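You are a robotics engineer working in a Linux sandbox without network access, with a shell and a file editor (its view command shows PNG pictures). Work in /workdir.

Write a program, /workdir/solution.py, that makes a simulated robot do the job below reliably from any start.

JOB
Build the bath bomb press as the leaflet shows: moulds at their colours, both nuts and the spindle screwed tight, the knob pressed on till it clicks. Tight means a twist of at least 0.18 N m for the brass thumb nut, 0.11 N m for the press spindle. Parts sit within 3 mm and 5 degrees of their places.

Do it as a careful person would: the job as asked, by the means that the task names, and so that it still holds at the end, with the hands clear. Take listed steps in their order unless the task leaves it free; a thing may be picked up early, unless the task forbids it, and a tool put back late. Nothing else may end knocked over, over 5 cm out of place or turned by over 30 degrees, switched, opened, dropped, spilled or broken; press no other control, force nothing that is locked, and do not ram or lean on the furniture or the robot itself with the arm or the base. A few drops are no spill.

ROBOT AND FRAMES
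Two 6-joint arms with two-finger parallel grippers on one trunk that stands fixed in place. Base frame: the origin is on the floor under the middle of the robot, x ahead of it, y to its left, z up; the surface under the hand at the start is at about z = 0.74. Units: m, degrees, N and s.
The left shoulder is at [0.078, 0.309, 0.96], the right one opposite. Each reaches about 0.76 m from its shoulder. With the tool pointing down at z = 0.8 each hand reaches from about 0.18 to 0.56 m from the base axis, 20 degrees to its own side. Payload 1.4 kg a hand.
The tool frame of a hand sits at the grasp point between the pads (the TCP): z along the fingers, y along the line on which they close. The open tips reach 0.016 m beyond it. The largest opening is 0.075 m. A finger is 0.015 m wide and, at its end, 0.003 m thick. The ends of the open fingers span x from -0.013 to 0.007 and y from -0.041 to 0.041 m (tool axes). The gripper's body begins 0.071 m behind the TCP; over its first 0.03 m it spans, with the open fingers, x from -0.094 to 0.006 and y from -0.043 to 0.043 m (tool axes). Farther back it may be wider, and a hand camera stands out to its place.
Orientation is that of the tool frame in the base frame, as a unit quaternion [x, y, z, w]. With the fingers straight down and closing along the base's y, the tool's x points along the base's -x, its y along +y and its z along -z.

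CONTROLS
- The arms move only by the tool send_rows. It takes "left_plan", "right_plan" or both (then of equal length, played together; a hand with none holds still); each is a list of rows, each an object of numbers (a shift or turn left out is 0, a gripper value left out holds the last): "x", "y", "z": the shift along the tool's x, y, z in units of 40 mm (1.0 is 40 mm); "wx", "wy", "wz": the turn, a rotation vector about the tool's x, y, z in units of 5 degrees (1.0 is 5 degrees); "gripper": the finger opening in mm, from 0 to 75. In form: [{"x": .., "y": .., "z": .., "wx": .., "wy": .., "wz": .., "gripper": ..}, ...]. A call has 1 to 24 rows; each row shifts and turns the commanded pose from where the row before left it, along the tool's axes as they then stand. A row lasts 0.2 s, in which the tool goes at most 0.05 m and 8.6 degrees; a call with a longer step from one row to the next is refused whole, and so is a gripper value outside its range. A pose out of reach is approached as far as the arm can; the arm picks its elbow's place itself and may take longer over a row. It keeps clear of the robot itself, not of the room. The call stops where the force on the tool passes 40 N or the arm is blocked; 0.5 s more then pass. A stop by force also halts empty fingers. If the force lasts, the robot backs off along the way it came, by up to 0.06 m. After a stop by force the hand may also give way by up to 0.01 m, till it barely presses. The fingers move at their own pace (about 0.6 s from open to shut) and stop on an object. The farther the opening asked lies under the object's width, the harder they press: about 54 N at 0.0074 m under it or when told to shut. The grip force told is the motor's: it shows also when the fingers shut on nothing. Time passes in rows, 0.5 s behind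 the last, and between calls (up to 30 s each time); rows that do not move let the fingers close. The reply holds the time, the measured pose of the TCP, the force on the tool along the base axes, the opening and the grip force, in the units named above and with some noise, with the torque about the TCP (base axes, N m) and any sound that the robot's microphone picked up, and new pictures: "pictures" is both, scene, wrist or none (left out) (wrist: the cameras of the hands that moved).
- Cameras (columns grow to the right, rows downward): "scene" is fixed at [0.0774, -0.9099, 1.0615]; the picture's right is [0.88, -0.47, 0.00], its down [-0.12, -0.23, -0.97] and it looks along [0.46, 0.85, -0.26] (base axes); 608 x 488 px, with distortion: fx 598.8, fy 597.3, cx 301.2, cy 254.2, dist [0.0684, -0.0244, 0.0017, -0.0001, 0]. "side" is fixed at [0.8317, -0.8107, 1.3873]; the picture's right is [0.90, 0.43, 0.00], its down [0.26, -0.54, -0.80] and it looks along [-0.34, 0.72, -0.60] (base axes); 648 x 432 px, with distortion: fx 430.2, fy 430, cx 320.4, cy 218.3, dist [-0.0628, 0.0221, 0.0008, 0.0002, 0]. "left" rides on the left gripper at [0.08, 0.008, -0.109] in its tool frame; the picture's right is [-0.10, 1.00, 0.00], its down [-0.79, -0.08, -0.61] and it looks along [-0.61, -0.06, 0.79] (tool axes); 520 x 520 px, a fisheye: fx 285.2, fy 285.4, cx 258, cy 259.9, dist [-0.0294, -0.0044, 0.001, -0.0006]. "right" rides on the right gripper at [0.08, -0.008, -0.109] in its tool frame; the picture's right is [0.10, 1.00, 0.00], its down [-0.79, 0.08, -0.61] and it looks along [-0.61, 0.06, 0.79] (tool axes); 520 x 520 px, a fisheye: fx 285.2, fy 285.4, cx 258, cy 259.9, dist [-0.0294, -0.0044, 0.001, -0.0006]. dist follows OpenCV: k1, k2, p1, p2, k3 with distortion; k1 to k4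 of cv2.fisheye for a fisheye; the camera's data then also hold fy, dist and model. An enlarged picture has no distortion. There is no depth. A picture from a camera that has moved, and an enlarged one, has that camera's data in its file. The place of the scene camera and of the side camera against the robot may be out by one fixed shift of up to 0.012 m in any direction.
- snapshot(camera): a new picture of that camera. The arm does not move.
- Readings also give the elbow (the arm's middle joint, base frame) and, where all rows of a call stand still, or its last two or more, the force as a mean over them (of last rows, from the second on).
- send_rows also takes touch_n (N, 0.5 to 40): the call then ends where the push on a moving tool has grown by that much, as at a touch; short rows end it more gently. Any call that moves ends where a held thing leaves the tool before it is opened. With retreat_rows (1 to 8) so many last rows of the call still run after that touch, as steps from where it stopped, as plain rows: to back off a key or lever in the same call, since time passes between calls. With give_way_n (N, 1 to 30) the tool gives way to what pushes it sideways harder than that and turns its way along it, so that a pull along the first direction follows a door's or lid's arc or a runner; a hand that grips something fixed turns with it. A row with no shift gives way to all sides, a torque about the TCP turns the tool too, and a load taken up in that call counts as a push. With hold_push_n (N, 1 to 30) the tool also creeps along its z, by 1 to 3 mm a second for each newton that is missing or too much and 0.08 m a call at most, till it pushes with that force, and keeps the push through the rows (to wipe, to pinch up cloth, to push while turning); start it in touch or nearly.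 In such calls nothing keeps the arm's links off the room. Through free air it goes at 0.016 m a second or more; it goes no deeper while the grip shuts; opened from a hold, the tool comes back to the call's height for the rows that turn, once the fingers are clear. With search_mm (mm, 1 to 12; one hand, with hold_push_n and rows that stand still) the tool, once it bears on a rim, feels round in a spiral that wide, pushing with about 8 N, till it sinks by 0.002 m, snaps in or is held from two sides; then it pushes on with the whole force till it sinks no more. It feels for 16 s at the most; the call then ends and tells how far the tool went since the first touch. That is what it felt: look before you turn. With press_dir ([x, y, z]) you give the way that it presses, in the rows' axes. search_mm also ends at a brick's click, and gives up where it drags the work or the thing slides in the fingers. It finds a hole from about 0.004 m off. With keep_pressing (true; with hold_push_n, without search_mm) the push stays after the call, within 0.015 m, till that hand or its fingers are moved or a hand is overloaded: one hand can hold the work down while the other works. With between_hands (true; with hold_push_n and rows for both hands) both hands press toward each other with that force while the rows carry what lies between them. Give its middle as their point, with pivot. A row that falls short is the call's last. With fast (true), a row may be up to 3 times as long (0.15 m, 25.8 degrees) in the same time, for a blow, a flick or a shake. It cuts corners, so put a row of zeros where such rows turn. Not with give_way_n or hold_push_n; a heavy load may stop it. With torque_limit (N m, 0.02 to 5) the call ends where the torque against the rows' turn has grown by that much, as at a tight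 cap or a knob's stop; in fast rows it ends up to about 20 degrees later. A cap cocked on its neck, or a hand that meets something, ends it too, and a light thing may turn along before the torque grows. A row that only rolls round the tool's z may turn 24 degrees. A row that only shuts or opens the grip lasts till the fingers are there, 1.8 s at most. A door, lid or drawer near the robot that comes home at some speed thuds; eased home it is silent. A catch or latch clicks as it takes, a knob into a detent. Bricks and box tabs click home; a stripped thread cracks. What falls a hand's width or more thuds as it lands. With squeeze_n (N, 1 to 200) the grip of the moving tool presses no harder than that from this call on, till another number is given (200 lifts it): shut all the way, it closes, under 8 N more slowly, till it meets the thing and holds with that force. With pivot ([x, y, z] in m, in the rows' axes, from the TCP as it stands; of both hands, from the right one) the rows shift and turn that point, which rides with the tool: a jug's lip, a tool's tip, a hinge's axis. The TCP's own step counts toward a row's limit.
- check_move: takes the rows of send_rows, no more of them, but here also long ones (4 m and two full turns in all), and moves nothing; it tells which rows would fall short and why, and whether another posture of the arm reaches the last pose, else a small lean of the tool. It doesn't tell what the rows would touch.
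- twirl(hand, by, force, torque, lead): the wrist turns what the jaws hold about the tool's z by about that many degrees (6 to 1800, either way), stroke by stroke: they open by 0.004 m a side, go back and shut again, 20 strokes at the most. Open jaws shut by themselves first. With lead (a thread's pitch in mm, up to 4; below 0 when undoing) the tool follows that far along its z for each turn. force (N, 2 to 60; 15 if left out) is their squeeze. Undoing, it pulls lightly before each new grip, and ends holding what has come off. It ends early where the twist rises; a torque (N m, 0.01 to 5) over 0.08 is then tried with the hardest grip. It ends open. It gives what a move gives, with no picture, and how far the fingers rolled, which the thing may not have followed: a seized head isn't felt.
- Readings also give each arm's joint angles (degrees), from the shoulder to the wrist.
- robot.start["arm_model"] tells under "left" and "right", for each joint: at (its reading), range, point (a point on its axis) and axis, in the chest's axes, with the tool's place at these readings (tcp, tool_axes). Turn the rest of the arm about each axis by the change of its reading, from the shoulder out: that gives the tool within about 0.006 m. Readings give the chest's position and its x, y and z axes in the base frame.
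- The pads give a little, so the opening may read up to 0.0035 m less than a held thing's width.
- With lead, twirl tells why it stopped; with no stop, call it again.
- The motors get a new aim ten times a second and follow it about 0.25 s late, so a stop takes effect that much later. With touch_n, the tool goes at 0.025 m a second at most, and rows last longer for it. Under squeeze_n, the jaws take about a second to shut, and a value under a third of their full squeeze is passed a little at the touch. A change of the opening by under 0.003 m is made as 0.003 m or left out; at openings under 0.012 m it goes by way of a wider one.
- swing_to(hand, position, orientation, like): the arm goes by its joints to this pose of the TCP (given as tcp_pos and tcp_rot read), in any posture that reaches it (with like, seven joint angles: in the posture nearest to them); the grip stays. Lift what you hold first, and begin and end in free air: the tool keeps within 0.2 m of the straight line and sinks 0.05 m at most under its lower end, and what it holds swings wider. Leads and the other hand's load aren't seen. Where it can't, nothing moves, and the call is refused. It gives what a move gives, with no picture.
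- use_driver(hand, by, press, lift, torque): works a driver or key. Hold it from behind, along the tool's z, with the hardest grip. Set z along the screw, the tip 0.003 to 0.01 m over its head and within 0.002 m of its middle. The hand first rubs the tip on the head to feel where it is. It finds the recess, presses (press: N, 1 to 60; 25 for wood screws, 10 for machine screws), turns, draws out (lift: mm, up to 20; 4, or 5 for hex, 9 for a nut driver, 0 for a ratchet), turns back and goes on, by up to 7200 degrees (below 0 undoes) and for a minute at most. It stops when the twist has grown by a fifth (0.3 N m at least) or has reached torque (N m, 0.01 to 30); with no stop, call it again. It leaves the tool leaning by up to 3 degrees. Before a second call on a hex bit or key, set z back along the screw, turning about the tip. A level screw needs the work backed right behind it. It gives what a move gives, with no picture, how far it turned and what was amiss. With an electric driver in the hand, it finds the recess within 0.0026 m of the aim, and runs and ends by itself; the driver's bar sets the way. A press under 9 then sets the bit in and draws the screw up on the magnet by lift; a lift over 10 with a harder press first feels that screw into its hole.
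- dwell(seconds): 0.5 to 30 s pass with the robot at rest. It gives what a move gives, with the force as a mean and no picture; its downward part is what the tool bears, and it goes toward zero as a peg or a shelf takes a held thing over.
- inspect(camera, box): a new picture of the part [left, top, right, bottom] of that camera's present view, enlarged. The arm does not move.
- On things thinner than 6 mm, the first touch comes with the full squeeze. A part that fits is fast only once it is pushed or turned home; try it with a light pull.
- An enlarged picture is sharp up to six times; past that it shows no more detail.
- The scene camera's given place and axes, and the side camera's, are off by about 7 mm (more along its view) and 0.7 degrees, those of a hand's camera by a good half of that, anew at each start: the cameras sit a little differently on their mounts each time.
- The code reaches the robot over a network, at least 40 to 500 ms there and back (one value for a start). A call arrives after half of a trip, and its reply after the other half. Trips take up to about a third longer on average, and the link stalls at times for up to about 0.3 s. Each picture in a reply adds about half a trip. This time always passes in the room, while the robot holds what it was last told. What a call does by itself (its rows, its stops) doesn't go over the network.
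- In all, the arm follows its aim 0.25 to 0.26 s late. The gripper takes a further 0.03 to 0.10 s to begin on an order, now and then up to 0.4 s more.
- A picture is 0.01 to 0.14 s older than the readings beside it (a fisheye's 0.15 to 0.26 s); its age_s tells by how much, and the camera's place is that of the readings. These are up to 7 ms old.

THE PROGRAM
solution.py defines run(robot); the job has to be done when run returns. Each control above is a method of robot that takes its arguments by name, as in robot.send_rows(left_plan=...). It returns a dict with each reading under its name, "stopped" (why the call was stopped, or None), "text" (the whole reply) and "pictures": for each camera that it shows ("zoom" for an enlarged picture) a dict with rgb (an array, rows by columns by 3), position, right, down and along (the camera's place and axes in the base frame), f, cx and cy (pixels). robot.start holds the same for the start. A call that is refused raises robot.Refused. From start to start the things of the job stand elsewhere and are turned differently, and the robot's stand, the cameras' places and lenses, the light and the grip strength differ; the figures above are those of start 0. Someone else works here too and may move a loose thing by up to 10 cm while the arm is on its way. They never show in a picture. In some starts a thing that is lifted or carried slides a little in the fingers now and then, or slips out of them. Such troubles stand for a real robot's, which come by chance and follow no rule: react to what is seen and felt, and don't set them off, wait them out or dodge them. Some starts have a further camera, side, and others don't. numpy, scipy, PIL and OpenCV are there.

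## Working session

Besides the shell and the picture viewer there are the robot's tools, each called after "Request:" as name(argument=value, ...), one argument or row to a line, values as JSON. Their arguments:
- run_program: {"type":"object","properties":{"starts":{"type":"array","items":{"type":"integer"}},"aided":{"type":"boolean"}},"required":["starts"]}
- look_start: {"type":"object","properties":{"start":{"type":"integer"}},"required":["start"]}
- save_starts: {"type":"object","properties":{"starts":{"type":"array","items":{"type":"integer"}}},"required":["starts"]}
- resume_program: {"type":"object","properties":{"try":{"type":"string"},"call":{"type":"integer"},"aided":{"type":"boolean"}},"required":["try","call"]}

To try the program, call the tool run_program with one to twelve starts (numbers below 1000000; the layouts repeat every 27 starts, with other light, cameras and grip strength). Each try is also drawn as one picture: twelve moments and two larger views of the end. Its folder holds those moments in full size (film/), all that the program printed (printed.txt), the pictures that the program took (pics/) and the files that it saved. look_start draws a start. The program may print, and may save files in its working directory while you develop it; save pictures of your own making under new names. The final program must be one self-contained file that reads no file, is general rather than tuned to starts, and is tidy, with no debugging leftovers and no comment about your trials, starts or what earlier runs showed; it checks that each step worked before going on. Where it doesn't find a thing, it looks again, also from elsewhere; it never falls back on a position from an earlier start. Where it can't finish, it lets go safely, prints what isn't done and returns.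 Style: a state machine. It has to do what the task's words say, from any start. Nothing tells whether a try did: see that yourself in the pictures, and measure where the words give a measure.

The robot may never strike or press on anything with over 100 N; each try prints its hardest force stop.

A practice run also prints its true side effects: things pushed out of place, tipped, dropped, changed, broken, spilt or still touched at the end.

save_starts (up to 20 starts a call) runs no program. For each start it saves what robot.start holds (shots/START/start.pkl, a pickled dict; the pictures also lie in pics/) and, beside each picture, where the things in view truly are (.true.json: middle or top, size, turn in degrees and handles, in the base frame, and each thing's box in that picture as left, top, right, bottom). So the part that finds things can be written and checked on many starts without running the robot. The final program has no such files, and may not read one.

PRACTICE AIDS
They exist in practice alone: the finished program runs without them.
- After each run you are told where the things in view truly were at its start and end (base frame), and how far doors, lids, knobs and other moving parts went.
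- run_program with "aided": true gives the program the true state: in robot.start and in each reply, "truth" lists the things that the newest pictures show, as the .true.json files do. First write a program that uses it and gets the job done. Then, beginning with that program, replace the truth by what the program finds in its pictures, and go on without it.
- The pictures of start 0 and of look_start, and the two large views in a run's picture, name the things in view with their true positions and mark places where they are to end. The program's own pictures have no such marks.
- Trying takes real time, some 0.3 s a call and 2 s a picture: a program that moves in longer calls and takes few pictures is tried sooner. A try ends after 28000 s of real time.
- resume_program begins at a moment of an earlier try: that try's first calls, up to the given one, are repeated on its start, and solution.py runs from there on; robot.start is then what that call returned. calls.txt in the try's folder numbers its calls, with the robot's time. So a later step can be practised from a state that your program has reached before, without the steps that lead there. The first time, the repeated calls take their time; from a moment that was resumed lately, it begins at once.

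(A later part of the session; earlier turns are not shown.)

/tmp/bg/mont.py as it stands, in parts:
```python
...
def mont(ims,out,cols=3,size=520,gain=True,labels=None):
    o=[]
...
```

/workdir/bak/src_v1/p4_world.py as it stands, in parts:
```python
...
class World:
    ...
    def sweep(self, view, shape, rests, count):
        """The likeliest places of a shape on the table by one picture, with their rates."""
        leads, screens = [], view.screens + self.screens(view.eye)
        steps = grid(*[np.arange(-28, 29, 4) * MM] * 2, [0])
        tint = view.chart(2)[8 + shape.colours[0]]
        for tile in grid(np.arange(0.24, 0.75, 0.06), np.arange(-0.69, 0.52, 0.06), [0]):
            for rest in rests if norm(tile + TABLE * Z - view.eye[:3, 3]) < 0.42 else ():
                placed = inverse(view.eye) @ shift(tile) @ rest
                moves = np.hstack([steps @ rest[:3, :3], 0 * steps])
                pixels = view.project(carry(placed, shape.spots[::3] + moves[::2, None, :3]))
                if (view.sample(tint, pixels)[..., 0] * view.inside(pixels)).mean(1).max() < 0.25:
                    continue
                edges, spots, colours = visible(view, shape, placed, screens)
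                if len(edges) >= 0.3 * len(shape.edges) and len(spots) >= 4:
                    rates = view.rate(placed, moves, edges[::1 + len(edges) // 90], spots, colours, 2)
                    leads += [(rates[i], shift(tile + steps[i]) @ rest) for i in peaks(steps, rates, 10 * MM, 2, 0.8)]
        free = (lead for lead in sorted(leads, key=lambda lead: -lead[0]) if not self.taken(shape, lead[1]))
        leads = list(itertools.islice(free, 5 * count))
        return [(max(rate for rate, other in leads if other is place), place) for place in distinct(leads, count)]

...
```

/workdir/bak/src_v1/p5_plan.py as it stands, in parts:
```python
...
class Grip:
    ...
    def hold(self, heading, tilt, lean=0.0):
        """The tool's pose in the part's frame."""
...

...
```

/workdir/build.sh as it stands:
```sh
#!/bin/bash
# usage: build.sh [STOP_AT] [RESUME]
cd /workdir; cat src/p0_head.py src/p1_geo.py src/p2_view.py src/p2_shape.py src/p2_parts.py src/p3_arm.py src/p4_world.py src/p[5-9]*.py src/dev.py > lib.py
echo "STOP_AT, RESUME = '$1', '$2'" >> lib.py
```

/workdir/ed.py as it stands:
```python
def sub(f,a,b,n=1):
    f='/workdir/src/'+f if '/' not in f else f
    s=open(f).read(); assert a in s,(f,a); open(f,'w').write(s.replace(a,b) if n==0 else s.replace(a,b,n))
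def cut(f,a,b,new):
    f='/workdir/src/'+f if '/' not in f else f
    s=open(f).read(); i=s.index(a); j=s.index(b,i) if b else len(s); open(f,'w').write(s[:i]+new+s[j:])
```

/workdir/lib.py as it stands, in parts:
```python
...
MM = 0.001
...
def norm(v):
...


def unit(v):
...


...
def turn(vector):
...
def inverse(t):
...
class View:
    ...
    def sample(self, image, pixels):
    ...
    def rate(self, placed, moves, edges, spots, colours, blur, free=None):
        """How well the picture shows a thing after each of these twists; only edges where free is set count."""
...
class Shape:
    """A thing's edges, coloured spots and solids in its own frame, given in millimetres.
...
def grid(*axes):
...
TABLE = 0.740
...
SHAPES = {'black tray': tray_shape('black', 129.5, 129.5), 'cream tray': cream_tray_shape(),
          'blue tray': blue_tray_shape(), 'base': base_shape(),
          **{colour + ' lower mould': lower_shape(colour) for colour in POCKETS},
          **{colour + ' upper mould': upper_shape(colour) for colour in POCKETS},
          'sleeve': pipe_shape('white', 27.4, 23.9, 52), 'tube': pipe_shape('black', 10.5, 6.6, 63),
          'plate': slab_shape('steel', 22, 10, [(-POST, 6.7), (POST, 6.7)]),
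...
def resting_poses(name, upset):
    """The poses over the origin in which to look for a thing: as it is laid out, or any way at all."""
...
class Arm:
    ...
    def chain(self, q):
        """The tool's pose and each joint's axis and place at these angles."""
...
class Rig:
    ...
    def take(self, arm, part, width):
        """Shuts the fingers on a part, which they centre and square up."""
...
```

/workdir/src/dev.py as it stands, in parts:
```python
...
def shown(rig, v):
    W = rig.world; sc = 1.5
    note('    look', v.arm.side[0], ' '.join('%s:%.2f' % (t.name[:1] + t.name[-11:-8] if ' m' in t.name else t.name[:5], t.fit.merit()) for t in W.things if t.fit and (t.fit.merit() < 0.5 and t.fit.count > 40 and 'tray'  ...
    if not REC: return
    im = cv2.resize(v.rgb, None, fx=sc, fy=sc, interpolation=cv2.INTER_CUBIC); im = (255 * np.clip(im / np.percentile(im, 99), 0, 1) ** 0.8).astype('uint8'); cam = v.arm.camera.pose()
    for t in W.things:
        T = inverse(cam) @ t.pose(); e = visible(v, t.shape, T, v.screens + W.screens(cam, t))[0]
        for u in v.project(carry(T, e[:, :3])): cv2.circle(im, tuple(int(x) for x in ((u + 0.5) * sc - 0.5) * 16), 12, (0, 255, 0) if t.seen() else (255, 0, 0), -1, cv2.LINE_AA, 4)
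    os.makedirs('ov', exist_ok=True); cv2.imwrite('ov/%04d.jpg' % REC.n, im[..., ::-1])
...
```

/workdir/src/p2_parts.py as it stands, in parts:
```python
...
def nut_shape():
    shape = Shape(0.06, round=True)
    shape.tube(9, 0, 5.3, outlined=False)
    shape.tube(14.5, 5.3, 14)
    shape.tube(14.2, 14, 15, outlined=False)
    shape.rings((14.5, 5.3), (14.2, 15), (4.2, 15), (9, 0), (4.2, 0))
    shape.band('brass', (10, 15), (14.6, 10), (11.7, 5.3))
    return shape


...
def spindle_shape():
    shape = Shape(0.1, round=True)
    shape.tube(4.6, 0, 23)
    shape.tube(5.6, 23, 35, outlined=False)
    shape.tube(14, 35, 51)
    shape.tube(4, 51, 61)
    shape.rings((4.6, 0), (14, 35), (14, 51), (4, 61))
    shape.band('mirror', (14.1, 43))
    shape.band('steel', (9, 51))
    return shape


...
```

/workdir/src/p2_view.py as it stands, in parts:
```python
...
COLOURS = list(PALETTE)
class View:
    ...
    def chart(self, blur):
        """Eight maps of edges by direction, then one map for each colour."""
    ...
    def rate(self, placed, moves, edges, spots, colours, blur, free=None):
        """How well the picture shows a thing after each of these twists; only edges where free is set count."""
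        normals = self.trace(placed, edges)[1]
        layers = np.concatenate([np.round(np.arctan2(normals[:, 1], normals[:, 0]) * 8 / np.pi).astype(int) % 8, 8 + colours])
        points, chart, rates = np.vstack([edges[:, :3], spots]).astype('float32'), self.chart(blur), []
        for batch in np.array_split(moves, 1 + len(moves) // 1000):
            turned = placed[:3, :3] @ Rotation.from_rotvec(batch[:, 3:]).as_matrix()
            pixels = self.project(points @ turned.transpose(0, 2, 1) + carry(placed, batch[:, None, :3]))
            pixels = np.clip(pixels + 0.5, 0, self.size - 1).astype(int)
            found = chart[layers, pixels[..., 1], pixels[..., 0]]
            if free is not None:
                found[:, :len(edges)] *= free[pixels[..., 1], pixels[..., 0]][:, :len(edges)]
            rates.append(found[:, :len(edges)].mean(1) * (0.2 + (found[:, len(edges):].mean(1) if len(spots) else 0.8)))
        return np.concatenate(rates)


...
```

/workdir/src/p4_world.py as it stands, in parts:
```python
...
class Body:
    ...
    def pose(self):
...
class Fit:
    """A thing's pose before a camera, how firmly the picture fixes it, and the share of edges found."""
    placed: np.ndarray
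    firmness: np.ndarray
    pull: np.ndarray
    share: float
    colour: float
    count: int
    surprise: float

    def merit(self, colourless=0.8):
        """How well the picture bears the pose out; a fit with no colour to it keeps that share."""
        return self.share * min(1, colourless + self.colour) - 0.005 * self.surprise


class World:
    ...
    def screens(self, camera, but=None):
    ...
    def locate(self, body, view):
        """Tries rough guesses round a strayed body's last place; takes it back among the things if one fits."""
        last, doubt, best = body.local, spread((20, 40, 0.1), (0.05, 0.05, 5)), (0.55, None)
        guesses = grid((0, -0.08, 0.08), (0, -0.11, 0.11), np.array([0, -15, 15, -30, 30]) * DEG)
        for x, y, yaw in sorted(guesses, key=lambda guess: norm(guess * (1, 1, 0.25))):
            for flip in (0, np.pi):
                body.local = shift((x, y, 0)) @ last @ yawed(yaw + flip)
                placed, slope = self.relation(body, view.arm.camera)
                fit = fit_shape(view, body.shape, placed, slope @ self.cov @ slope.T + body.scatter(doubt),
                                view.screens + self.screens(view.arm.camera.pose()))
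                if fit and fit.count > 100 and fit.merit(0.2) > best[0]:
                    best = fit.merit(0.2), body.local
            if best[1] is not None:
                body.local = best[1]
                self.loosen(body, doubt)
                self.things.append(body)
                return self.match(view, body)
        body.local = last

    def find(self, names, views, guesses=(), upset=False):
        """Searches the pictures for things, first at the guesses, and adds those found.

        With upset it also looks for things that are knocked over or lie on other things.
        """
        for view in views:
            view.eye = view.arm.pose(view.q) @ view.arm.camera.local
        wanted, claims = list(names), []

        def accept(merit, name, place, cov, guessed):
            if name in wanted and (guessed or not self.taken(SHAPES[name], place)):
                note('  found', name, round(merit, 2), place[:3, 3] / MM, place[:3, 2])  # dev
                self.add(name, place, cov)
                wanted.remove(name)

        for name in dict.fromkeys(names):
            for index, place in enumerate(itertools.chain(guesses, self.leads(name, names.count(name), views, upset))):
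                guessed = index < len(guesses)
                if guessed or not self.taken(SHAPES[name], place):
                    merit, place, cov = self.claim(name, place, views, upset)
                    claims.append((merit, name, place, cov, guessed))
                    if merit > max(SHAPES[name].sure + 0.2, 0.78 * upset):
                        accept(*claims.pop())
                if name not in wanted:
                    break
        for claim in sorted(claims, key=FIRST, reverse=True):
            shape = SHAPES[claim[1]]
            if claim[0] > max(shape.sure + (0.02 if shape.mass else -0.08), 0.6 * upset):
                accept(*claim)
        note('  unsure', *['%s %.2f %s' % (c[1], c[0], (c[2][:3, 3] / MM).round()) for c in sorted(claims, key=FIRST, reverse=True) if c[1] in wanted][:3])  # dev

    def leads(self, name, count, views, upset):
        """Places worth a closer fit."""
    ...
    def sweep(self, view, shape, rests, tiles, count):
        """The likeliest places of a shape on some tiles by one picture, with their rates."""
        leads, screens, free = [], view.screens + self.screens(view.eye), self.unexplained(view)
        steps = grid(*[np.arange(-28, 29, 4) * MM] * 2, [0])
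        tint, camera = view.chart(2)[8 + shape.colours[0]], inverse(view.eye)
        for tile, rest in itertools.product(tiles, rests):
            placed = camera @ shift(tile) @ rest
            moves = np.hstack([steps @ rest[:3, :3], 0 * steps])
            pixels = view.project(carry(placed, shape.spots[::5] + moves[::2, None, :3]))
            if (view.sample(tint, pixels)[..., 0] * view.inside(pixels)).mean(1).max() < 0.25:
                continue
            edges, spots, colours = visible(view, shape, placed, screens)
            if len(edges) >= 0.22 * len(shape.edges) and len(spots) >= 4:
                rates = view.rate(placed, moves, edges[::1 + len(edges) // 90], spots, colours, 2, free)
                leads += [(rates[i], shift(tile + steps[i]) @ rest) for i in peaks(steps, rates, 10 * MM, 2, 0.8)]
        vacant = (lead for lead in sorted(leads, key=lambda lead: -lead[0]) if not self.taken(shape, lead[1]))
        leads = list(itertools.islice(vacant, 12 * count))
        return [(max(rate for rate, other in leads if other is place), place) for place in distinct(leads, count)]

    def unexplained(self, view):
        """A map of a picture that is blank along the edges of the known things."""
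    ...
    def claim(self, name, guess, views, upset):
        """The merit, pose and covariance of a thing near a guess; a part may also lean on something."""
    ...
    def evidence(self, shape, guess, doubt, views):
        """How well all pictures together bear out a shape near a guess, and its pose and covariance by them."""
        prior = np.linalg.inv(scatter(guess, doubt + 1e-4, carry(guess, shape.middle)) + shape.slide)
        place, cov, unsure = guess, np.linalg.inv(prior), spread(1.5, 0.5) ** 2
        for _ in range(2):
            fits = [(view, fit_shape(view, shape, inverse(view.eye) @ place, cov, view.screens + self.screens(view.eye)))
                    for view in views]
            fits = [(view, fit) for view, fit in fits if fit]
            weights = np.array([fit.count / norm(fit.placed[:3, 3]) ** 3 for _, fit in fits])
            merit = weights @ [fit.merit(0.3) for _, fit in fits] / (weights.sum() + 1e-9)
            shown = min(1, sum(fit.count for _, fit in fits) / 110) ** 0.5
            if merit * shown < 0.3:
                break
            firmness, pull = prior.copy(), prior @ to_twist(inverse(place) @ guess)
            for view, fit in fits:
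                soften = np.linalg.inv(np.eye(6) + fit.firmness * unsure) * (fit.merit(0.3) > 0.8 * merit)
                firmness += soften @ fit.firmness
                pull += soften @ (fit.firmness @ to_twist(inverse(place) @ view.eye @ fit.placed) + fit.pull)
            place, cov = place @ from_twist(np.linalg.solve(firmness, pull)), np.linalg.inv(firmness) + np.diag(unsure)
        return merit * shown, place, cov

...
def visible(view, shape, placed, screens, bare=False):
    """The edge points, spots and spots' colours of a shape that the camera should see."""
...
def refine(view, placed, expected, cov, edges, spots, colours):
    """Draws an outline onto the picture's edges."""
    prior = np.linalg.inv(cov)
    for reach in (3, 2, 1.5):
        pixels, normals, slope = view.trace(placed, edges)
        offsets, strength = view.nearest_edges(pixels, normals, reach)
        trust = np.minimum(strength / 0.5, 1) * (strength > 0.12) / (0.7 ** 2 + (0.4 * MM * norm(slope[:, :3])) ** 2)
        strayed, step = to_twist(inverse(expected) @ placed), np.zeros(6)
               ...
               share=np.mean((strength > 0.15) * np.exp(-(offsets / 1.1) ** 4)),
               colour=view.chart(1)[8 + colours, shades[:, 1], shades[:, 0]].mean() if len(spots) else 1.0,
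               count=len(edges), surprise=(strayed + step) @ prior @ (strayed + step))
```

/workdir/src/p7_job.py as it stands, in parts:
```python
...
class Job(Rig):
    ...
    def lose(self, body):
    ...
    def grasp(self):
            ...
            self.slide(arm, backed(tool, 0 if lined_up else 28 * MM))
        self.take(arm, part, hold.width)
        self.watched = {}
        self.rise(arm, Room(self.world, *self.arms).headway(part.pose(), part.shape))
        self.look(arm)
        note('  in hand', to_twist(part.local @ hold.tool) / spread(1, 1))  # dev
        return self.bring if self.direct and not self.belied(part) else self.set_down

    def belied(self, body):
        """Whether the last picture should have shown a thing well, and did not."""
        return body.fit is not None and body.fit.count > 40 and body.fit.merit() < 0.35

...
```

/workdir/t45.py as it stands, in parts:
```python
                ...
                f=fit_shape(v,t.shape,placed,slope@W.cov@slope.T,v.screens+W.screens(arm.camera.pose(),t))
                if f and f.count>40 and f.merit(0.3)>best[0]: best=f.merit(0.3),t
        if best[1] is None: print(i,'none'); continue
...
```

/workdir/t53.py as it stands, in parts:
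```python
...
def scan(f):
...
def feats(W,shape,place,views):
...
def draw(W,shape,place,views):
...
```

View /workdir/v/a.png

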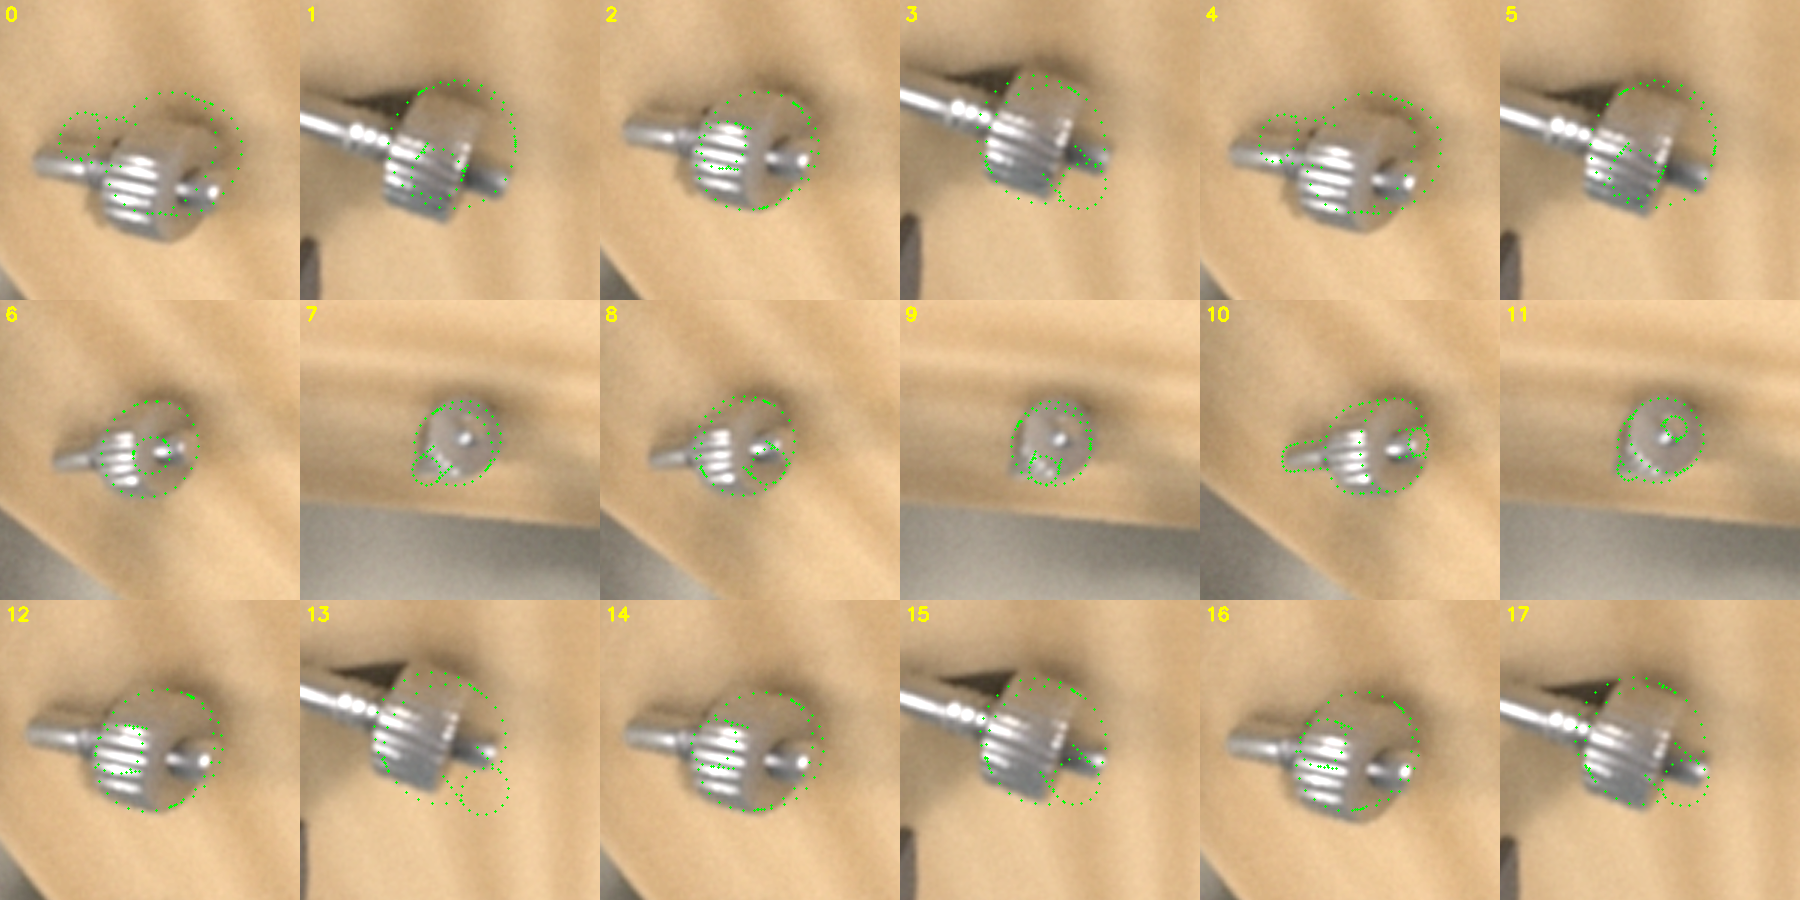

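```bash
cd /workdir; cat > t56.py <<'E'
from t53 import *
ims=[]; b=unit(np.array([0.21,0.94,0.26])); ax=np.cross(Z,b); place=pose(turn(unit(ax)*np.arccos(b[2])),np.array([529.5,-749.5,744])*MM); S=SHAPES['spindle']
for f in sys.argv[1:]:
    J,views=scan(f); W=J.world; name='spindle'; W.refuted=[]; lib.note=lambda *a:None
    for v in views: v.focus=np.array([0.53,-0.74,0.76])
    m,p,_=W.claim(name,place,views,True)
    print(f,round(m,2),p[:3,3]/MM,p[:3,2],feats(W,S,p,views)); ims+=draw(W,S,p,views)
    tiles=grid(np.arange(0.22, 0.77, 0.06), np.arange(-0.75, 0.52, 0.06), [TABLE])
    for v in views:
        T=inverse(v.eye)@p; e,s,c=visible(v,S,T,v.screens)
        ls=W.sweep(v,S,resting_poses(name,True),tiles[norm((tiles-v.focus)[:,:2])<0.16],13)
        print('  true rate',v.rate(T,np.zeros((1,6)),e,s,c,2),v.rate(T,np.zeros((1,6)),e,s[:0],c[:0],2),' leads',*['%.2f(%.1f)'%(r,q[2,2]) for r,q in ls])
from mont import mont; mont(ims,'/workdir/v/a.png',6,300,gain=True)
E
./py t56.py 55_{762,900,904}
```

```text
55_762 0.45 [ 527.74 -746.61  744.97] [0.23 0.94 0.26] n87/87 sh0.52 co0.45 su1 rate 0.25 0.25 | n86/86 sh0.65 co0.45 su1 rate 0.34 0.34
  true rate [0.2] [0.32]  leads 0.44(-0.7) 0.34(-0.7) 0.33(-0.7) 0.32(-0.7) 0.32(-0.7) 0.32(-0.7) 0.31(-0.7) 0.31(-0.7) 0.30(-0.7) 0.29(-0.7) 0.29(-0.7) 0.28(-0.7) 0.28(-0.7)
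  true rate [0.27] [0.36]  leads 0.42(-0.7) 0.41(-0.7) 0.38(-0.7) 0.34(-0.7) 0.34(-0.7) 0.33(-0.7) 0.32(-0.7) 0.32(0.3) 0.32(0.0) 0.32(0.0) 0.32(-0.7) 0.32(0.3) 0.32(0.0)
55_900 0.59 [ 528.8  -749.36  743.61] [0.23 0.94 0.26] n87/87 sh0.72 co0.45 su0 rate 0.26 0.26 | n81/81 sh0.71 co0.64 su0 rate 0.28 0.28
  true rate [0.21] [0.31]  leads 0.33(-0.7) 0.30(-0.7) 0.28(-0.7) 0.28(-0.7) 0.27(-0.7) 0.27(-0.7) 0.27(-0.7) 0.26(-0.7) 0.26(0.0) 0.25(-0.7) 0.25(-0.7) 0.25(0.0) 0.25(0.3)
  true rate [0.26] [0.32]  leads 0.33(-0.7) 0.29(-0.7) 0.29(-0.7) 0.29(0.0) 0.29(0.0) 0.29(-0.7) 0.28(0.0) 0.28(0.0) 0.27(0.0) 0.27(0.3) 0.27(0.3) 0.27(0.0) 0.27(0.3)
55_904 0.43 [ 527.05 -746.58  745.88] [0.24 0.93 0.26] n87/87 sh0.50 co0.44 su1 rate 0.27 0.27 | n87/87 sh0.63 co0.49 su0 rate 0.32 0.32
  true rate [0.21] [0.34]  leads 0.46(-0.7) 0.38(-0.7) 0.34(-0.7) 0.34(-0.7) 0.33(-0.7) 0.30(-0.7) 0.29(-0.7) 0.29(-0.7) 0.29(-0.7) 0.29(-0.7) 0.28(-0.7) 0.28(-0.7) 0.28(-0.7)
  true rate [0.27] [0.36]  leads 0.43(-0.7) 0.41(-0.7) 0.40(-0.7) 0.38(-0.7) 0.35(-0.7) 0.33(0.0) 0.33(-0.7) 0.33(-0.7) 0.33(-0.7) 0.32(-0.7) 0.32(-0.7) 0.32(-0.7) 0.32(-0.7)
```

View /workdir/v/a.png

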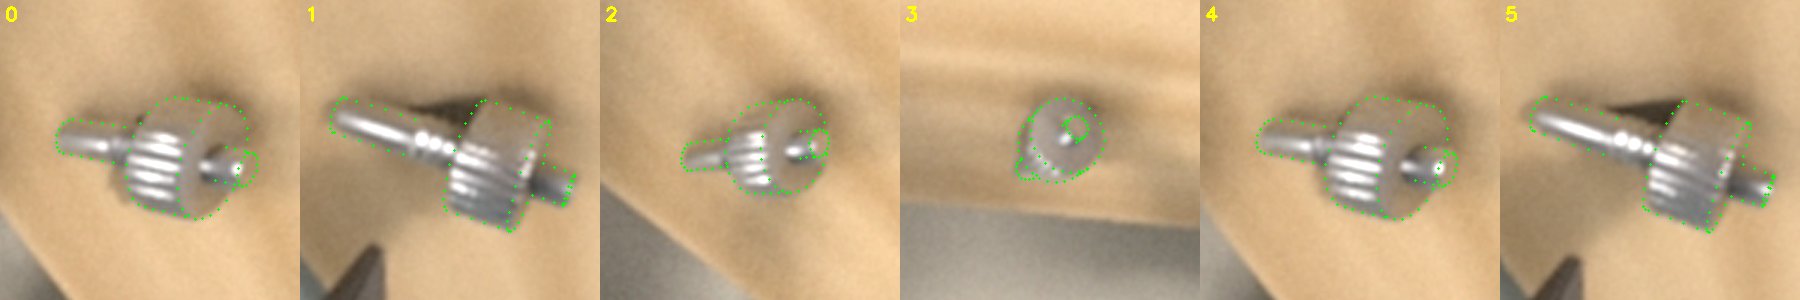

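```bash
cd /workdir; cat > e1.py <<'E'
from ed import *
sub('src/p2_view.py','''(0.2 + (found[:, len(edges):].mean(1) if len(spots) else 0.8)))
        return np.concatenate(rates)
''','''(0.2 + coloured(found[:, len(edges):], colours)))
        return np.concatenate(rates)


def coloured(matches, colours):
    """How well a thing's spots have their colours; half of a mirror shows what lies round it."""
    share = 0.5 if COLOURS.index('mirror') in colours else 1
    return np.minimum(matches.mean(-1) / share, 1) if len(colours) else 0.8
''')
sub('src/p4_world.py','''colour=view.chart(1)[8 + colours, shades[:, 1], shades[:, 0]].mean() if len(spots) else 1.0,''','''colour=coloured(view.chart(1)[8 + colours, shades[:, 1], shades[:, 0]], colours),''')
sub('src/p2_parts.py','''    shape = Shape(0.1, round=True)
''','''    shape = Shape(0.1, round=True, sure=0.42)
    shape.centre = 35 * MM * Z
''')
sub('src/p4_world.py','''            if claim[0] > max(shape.sure + (0.02 if shape.mass else -0.08), 0.6 * upset):
''','''            if claim[0] > (min(shape.sure + 0.1, 0.67) if upset else shape.sure + (0.02 if shape.mass else -0.08)):
''')
sub('src/p4_world.py','''            for index, place in enumerate(itertools.chain(guesses, self.leads(name, names.count(name), views, upset))):
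''','''            leads = self.leads(name, names.count(name), views, upset) if upset or not guesses else ()
            for index, place in enumerate(itertools.chain(guesses, leads)):
''')
E
./py e1.py; ./build.sh; ./py t55.py 55_{762,900,904} | cut -c1-220;  ./py t54.py 55_{749,758,766,785,795,821,863}
```

```text
55_762 0.59 [ 526.04 -745.92  746.11] [0.24 0.93 0.26] [np.float64(0.24), np.float64(0.22)] n87/87 sh0.54 co0.99 su0 rate 0.25 0.25 | n87/87 sh0.65 co0.84 su1 rate 0.34 0.34
55_762 0.58 [ 525.59 -745.13  746.78] [0.24 0.94 0.26] [np.float64(0.24), np.float64(0.21)] n87/87 sh0.53 co0.95 su0 rate 0.25 0.25 | n87/87 sh0.64 co0.79 su1 rate 0.34 0.34
55_762 0.57 [ 522.55 -743.28  746.64] [0.29 0.93 0.22] [np.float64(0.24), np.float64(0.21)] n88/88 sh0.50 co1.00 su3 rate 0.24 0.24 | n87/87 sh0.65 co0.85 su2 rate 0.35 0.35
55_900 0.73 [ 528.37 -746.94  745.27] [0.23 0.94 0.26] [np.float64(0.3), np.float64(0.35)] n89/89 sh0.73 co0.93 su1 rate 0.26 0.26 | n79/79 sh0.73 co1.00 su0 rate 0.27 0.27
55_900 0.72 [ 528.75 -744.45  746.47] [0.22 0.94 0.26] [np.float64(0.29), np.float64(0.35)] n89/89 sh0.72 co0.93 su2 rate 0.26 0.26 | n79/79 sh0.72 co1.00 su0 rate 0.27 0.27
55_900 0.68 [ 529.41 -748.44  744.56] [0.21 0.94 0.26] [np.float64(0.3), np.float64(0.35)] n88/88 sh0.71 co0.93 su0 rate 0.26 0.26 | n78/78 sh0.69 co1.00 su0 rate 0.27 0.27
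55_904 0.59 [ 527.56 -746.41  745.82] [0.23 0.94 0.26] [np.float64(0.24), np.float64(0.22)] n86/86 sh0.53 co1.00 su1 rate 0.28 0.28 | n87/87 sh0.60 co0.88 su1 rate 0.31 0.31
55_904 0.58 [ 527.83 -746.42  745.73] [0.23 0.94 0.26] [np.float64(0.24), np.float64(0.22)] n86/86 sh0.54 co1.00 su1 rate 0.28 0.28 | n87/87 sh0.60 co0.88 su1 rate 0.31 0.31
55_904 0.57 [ 522.97 -742.99  746.3 ] [0.26 0.93 0.26] [np.float64(0.24), np.float64(0.21)] n87/87 sh0.55 co0.98 su2 rate 0.26 0.26 | n87/87 sh0.62 co0.85 su4 rate 0.32 0.32
[(np.float64(1.0), array([-4.6,  4.6])), (np.float64(0.26), array([-32.61,   3.63])), (np.float64(0.0), array([ 0., 16.])), (np.float64(-1.0), array([-4.,  4.]))]
55_749 [ 0.49 -0.55  0.76] 9s   unsure spindle 0.48 [ 482. -462.  752.] spindle 0.46 [ 451. -464.  746.] spindle 0.45 [ 456. -464.  746.]
55_758 [ 0.56 -0.56  0.76] 11s   found spindle 0.61 [ 525.51 -747.49  744.78] [0.25 0.93 0.26]   unsure
55_766 [ 0.42 -0.6   0.76] 12s   found spindle 0.57 [ 553.13 -666.18  756.42] [-0.34 -0.94 -0.  ]   unsure
55_785 [ 0.55 -0.34  0.76] 18s   unsure spindle 0.43 [ 447. -301.  749.] spindle 0.40 [ 630. -443.  757.] spindle 0.34 [ 556. -351.  752.]
55_795 [ 0.53 -0.47  0.76] 24s   unsure spindle 0.43 [ 535. -488.  759.] spindle 0.42 [ 537. -452.  747.] spindle 0.40 [ 568. -456.  754.]
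55_821 [ 0.5  -0.44  0.76] 19s   found spindle 0.55 [ 569.25 -455.11  757.41] [ 0.08 -1.    0.  ]   unsure
55_863 [0.41 0.02 0.76] 48s   unsure spindle 0.49 [412. 142. 748.] spindle 0.45 [417. 142. 748.] spindle 0.45 [410. 142. 750.]
```

View /workdir/v/a.png

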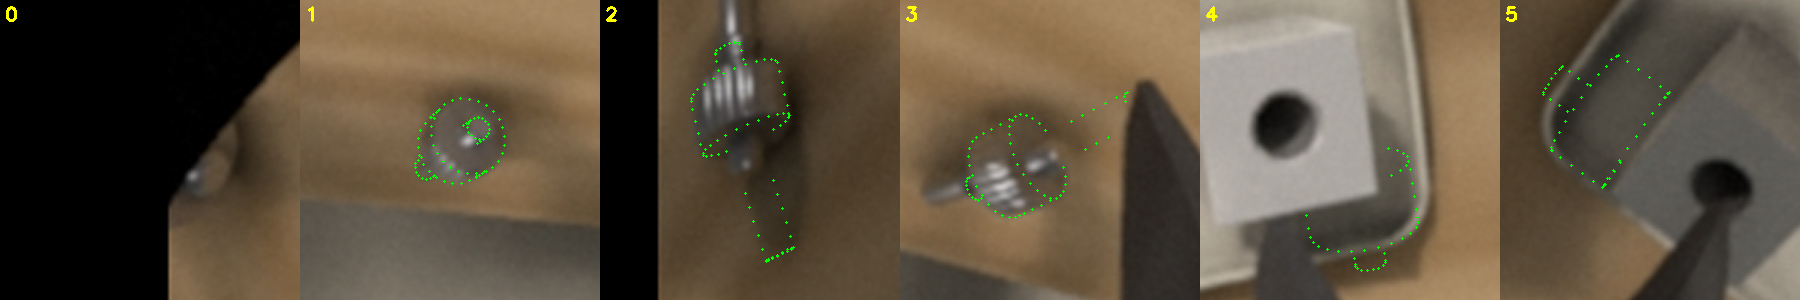

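```bash
cd /workdir; cat > e1.py <<'E'
from ed import *
sub('src/p4_world.py','''    count: int
    surprise''','''    pixels: np.ndarray
    surprise''')
sub('src/p4_world.py','count=len(edges), surprise','pixels=pixels, surprise')
sub('src/p4_world.py','fit.count > 100','len(fit.pixels) > 100')
sub('src/p4_world.py','[fit.count / norm','[len(fit.pixels) / norm')
sub('src/p4_world.py','sum(fit.count for _, fit in fits) / 110','sum(view.sample(view.free, fit.pixels).sum() for view, fit in fits) / 110')
sub('src/p7_job.py','body.fit.count > 40','len(body.fit.pixels) > 40')
sub('src/dev.py','t.fit.count > 40','len(t.fit.pixels) > 40')
sub('src/p4_world.py','''        for view in views:
            view.eye = view.arm.pose(view.q) @ view.arm.camera.local
        wanted''','''        wanted''')
sub('src/p4_world.py','''        for name in dict.fromkeys(names):
''','''        for name in dict.fromkeys(names):
            for view in views:
                view.eye = view.arm.pose(view.q) @ view.arm.camera.local
                view.free = self.unexplained(view)
''')
sub('src/p4_world.py','leads, screens, free = [], view.screens + self.screens(view.eye), self.unexplained(view)','leads, screens = [], view.screens + self.screens(view.eye)')
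sub('src/p4_world.py','spots, colours, 2, free)','spots, colours, 2, view.free)')
sub('src/p4_world.py','''"""How well all pictures together bear out a shape near a guess, and its pose and covariance by them."""''','''"""How well all pictures bear out a shape near a guess with edges of its own, and its pose and covariance by them."""''')
sub('src/p7_job.py','''        self.take(arm, part, hold.width)
''','''        try:
            self.take(arm, part, hold.width)
        except Trouble:
            self.lose(part)
            raise
''')
E
./py e1.py; ./build.sh; sed -i 's/fit.count/len(fit.pixels)/' t53.py; sed -i 's/f.count>40/len(f.pixels)>40/' t45.py; grep -n "\.count" fake.py t33.py; ./py t54.py 55_{629,749,758,785,795,821,833}; cat fake.py | head -70
```

```text
55_629 [0.38 0.03 0.76] 14s   found nut 0.83 [385.66  -0.05 752.39] [-0.98 -0.18  0.  ]   unsure
55_749 [ 0.49 -0.55  0.76] 21s   unsure spindle 0.45 [ 451. -464.  746.] spindle 0.43 [ 488. -494.  744.] spindle 0.42 [ 456. -464.  746.]
55_758 [ 0.56 -0.56  0.76] 19s   found spindle 0.61 [ 525.51 -747.49  744.78] [0.25 0.93 0.26]   unsure
55_785 [ 0.55 -0.34  0.76] 21s   unsure spindle 0.43 [ 447. -301.  749.] spindle 0.40 [ 630. -443.  757.] spindle 0.34 [ 556. -351.  752.]
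55_795 [ 0.53 -0.47  0.76] 24s   unsure spindle 0.39 [ 568. -456.  754.] spindle 0.37 [ 535. -488.  759.] spindle 0.33 [297.   2. 841.]
55_821 [ 0.5  -0.44  0.76] 18s   unsure spindle 0.43 [ 569. -455.  757.] spindle 0.37 [ 535. -501.  752.] spindle 0.35 [ 449. -464.  746.]
55_833 [ 0.52 -0.42  0.76] 20s   unsure spindle 0.44 [301.  -2. 840.] spindle 0.36 [ 591. -524.  746.] spindle 0.35 [ 593. -529.  743.]
import lib
from lib import *
from tools import *
import sys,time
class Fake:
    class Refused(Exception): pass
    def __init__(s,J): s.J=J; s.rows=0; s.calls=0; s.looks=0; s.C={a:a.chain(a.aim)[0] for a in J.arms}; s.q={a:a.aim for a in J.arms}; s.g={a:a.opening for a in J.arms}
    def reply(s):
        r={'stopped':None,'text':'','heard':'snap'}
        for a in s.J.arms:
            r[a.side+'_tcp_pos']=s.C[a][:3,3]; r[a.side+'_tcp_rot']=Rotation.from_matrix(s.C[a][:3,:3]).as_quat(); j=np.zeros(7); j[JOINTS]=np.degrees(s.q[a]); r[a.side+'_joint angles']=j; r[a.side+'_grip_width']=s.g[a]
            r[a.side+'_ft_torque']=[0,0,0.5]; r[a.side+'_contact_force']=[0,0,0]
        return r
    def send_rows(s,**k):
        s.calls+=1; s.rows+=max(len(k.get(a.side+'_plan',[])) for a in s.J.arms); m=3 if k.get('fast') else 1
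        for a in s.J.arms:
            for row in k.get(a.side+'_plan',[]):
                t=np.array([row.get(x,0) for x in('x','y','z','wx','wy','wz')])*spread(40,5)
                assert norm(t[:3])<0.05*m and norm(t[3:])<8.6*DEG*m,t
                s.C[a]=s.C[a]@from_twist(t); s.q[a]=a.joints_for(s.C[a],s.q[a],-0.2)[0]
                if 'gripper' in row: s.g[a]=row['gripper']*MM or (0.012 if s.J.step.name=='base' else s.J.hold.width)
        return s.reply()
def look(J,arm,*a):
    J.robot.looks+=1
    for t in J.world.things: t.fit=Fit(None,None,None,0.9,0.9,100,0)
Job.look=look
_w=Job.watch
def watch(J):
    if J.robot.state=='release': J.part.local=inverse(J.base.pose())@J.seat()
    return _w(J)
Job.watch=watch
def make(st):
    class R: start=load('009_start'+st)[0][2]
    J=Job(R); J.world=W=undump(pickle.load(open('/tmp/W%s.pkl'%st,'rb'))); J.left,J.right=J.arms=W.arms; J.arm=J.right; J.base=J.known('base')[0]
    for a in J.arms: a.hand.shape=hand_shape(a.opening); a.relax()
    for t in J.known('spindle'):
        if t.local[1,3]>0: W.forget(t)
    if not J.known('spindle'): W.add('spindle',{'27':shift((.591,-.509,.74)),'28':shift((.583,-.612,.74)),'32':shift((.579,-.552,.74)),'43':shift((.475,-.528,.74)),'46':shift((.66,-.53,.74))@yawed(2.5)@stances('spindle')[2][0]}.get(st,J.guesses('spindle')[0]),np.eye(6)*1e-6)
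    if len(J.known('tube'))<2: W.add('tube',shift((.554,-.372,.753))@pose(turn(78*DEG*Y)),np.eye(6)*1e-6)
    J.robot=Fake(J); return J
def short(n): return n[:1]+n[-11:-9] if ' m' in n else n[:3]
def play(J,until=lambda J:False,verbose=False):
    out=[]; state=J.choose
    def nt(*a):
        if a[0]=='  route' and a[3]<-4: out.append('r%.0f'%a[3])
        if a[0]=='  stage': out.append('(%d,%d|%.0f>%.0f)'%(a[1][0],a[1][1],np.degrees(np.arccos(a[2][2].clip(-1,1))),np.degrees(np.arccos(a[3][2].clip(-1,1)))))
        if verbose: print(*a)
    lib.note=nt
    while state and not until(J):
        J.robot.state=state.__name__; nt('==',state.__name__,J.step and J.step.name)
        if state.__name__=='grasp': out.append('%s:%s%.0f'%(short(J.part.name),J.arm.side[0],np.degrees(np.arccos(-J.hold.tool[2,2].clip(-1,1)))))
        if state.__name__=='finish' and J.step: out.append('GAVE UP'); break
        try: state=state()
        except Trouble as e: out.append('TROUBLE(%s)'%e); state=J.recover
    return out
if __name__=='__main__':
    for st in sys.argv[2:]:
        J=make(st); t0=time.time(); out=play(J,verbose=sys.argv[1]=='v')
        print(st,'cpu %.0f robot %.0fs looks %d'%(time.time()-t0,J.robot.rows*0.2+J.robot.calls*0.8,J.robot.looks),*out,flush=True)
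```

```bash
cd /workdir; cat > e1.py <<'E'
from ed import *
sub('src/p2_parts.py','shape = Shape(0.06, round=True)','shape = Shape(0.06, round=True, sure=0.44)')
sub('./fake.py','0.9,0.9,100,0','0.9,0.9,np.zeros((100,2)),0')
E
./py e1.py; ./build.sh; ls /tmp/W*.pkl; (./py fake.py q 41 46 > f1.out 2>&1 &); ./py fake.py q 29 28; sleep 20; cat f1.out
```

```text
/tmp/W27.pkl
/tmp/W28.pkl
/tmp/W29.pkl
/tmp/W32.pkl
/tmp/W33.pkl
/tmp/W36.pkl
/tmp/W41.pkl
/tmp/W43.pkl
/tmp/W46.pkl
/tmp/W49.pkl
/tmp/W51.pkl
/tmp/W52.pkl
/tmp/WV27.pkl
/tmp/WV28.pkl
/tmp/WV29.pkl
/tmp/WV32.pkl
/tmp/WV33.pkl
/tmp/WV36.pkl
/tmp/WV41.pkl
/tmp/WV43.pkl
/tmp/WV46.pkl
/tmp/WV49.pkl
/tmp/WV51.pkl
/tmp/WV52.pkl
The press is built.
29 cpu 117 robot 801s looks 212 tlo:l5 ylo:l5 plo:l5 sle:l30 sle:l30 sle:l45 (400,40|0>0) sle:l0 tup:l0 yup:l0 pup:l0 tub:r20 tub:r25 pla:r11 (400,-79|0>0) pla:r0 bar:r27 (400,-79|16>0) bar:r0 nut:r0 nut:r0 (400,0|0>0) nut:l0 spi:r20 kno:r0
The press is built.
28 cpu 138 robot 771s looks 205 tlo:l5 ylo:l5 plo:l5 sle:l25 sle:l20 sle:l45 (400,20|0>0) sle:l0 tup:l0 yup:l0 pup:l0 tub:r20 tub:r25 pla:r20 (400,-119|0>0) pla:r0 bar:r65 (385,-459|49>0) bar:r0 nut:r0 nut:r0 (400,0|0>0) nut:l0 spi:r35 kno:r0
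The press is built.
41 cpu 176 robot 783s looks 215 tlo:l5 ylo:l5 plo:l5 sle:l25 sle:l25 sle:l25 tup:l0 yup:l0 pup:l0 tub:r20 tub:r25 pla:r20 (400,-79|0>0) pla:r0 bar:r25 (399,-79|16>0) bar:r0 nut:r0 nut:r0 (400,0|0>0) nut:l0 spi:r10 kno:r0
```

```bash
cd /workdir; cp -r src bak/src_v5; cp lib.py solution.py; cat f1.out
```

```text
The press is built.
41 cpu 176 robot 783s looks 215 tlo:l5 ylo:l5 plo:l5 sle:l25 sle:l25 sle:l25 tup:l0 yup:l0 pup:l0 tub:r20 tub:r25 pla:r20 (400,-79|0>0) pla:r0 bar:r25 (399,-79|16>0) bar:r0 nut:r0 nut:r0 (400,0|0>0) nut:l0 spi:r10 kno:r0
```

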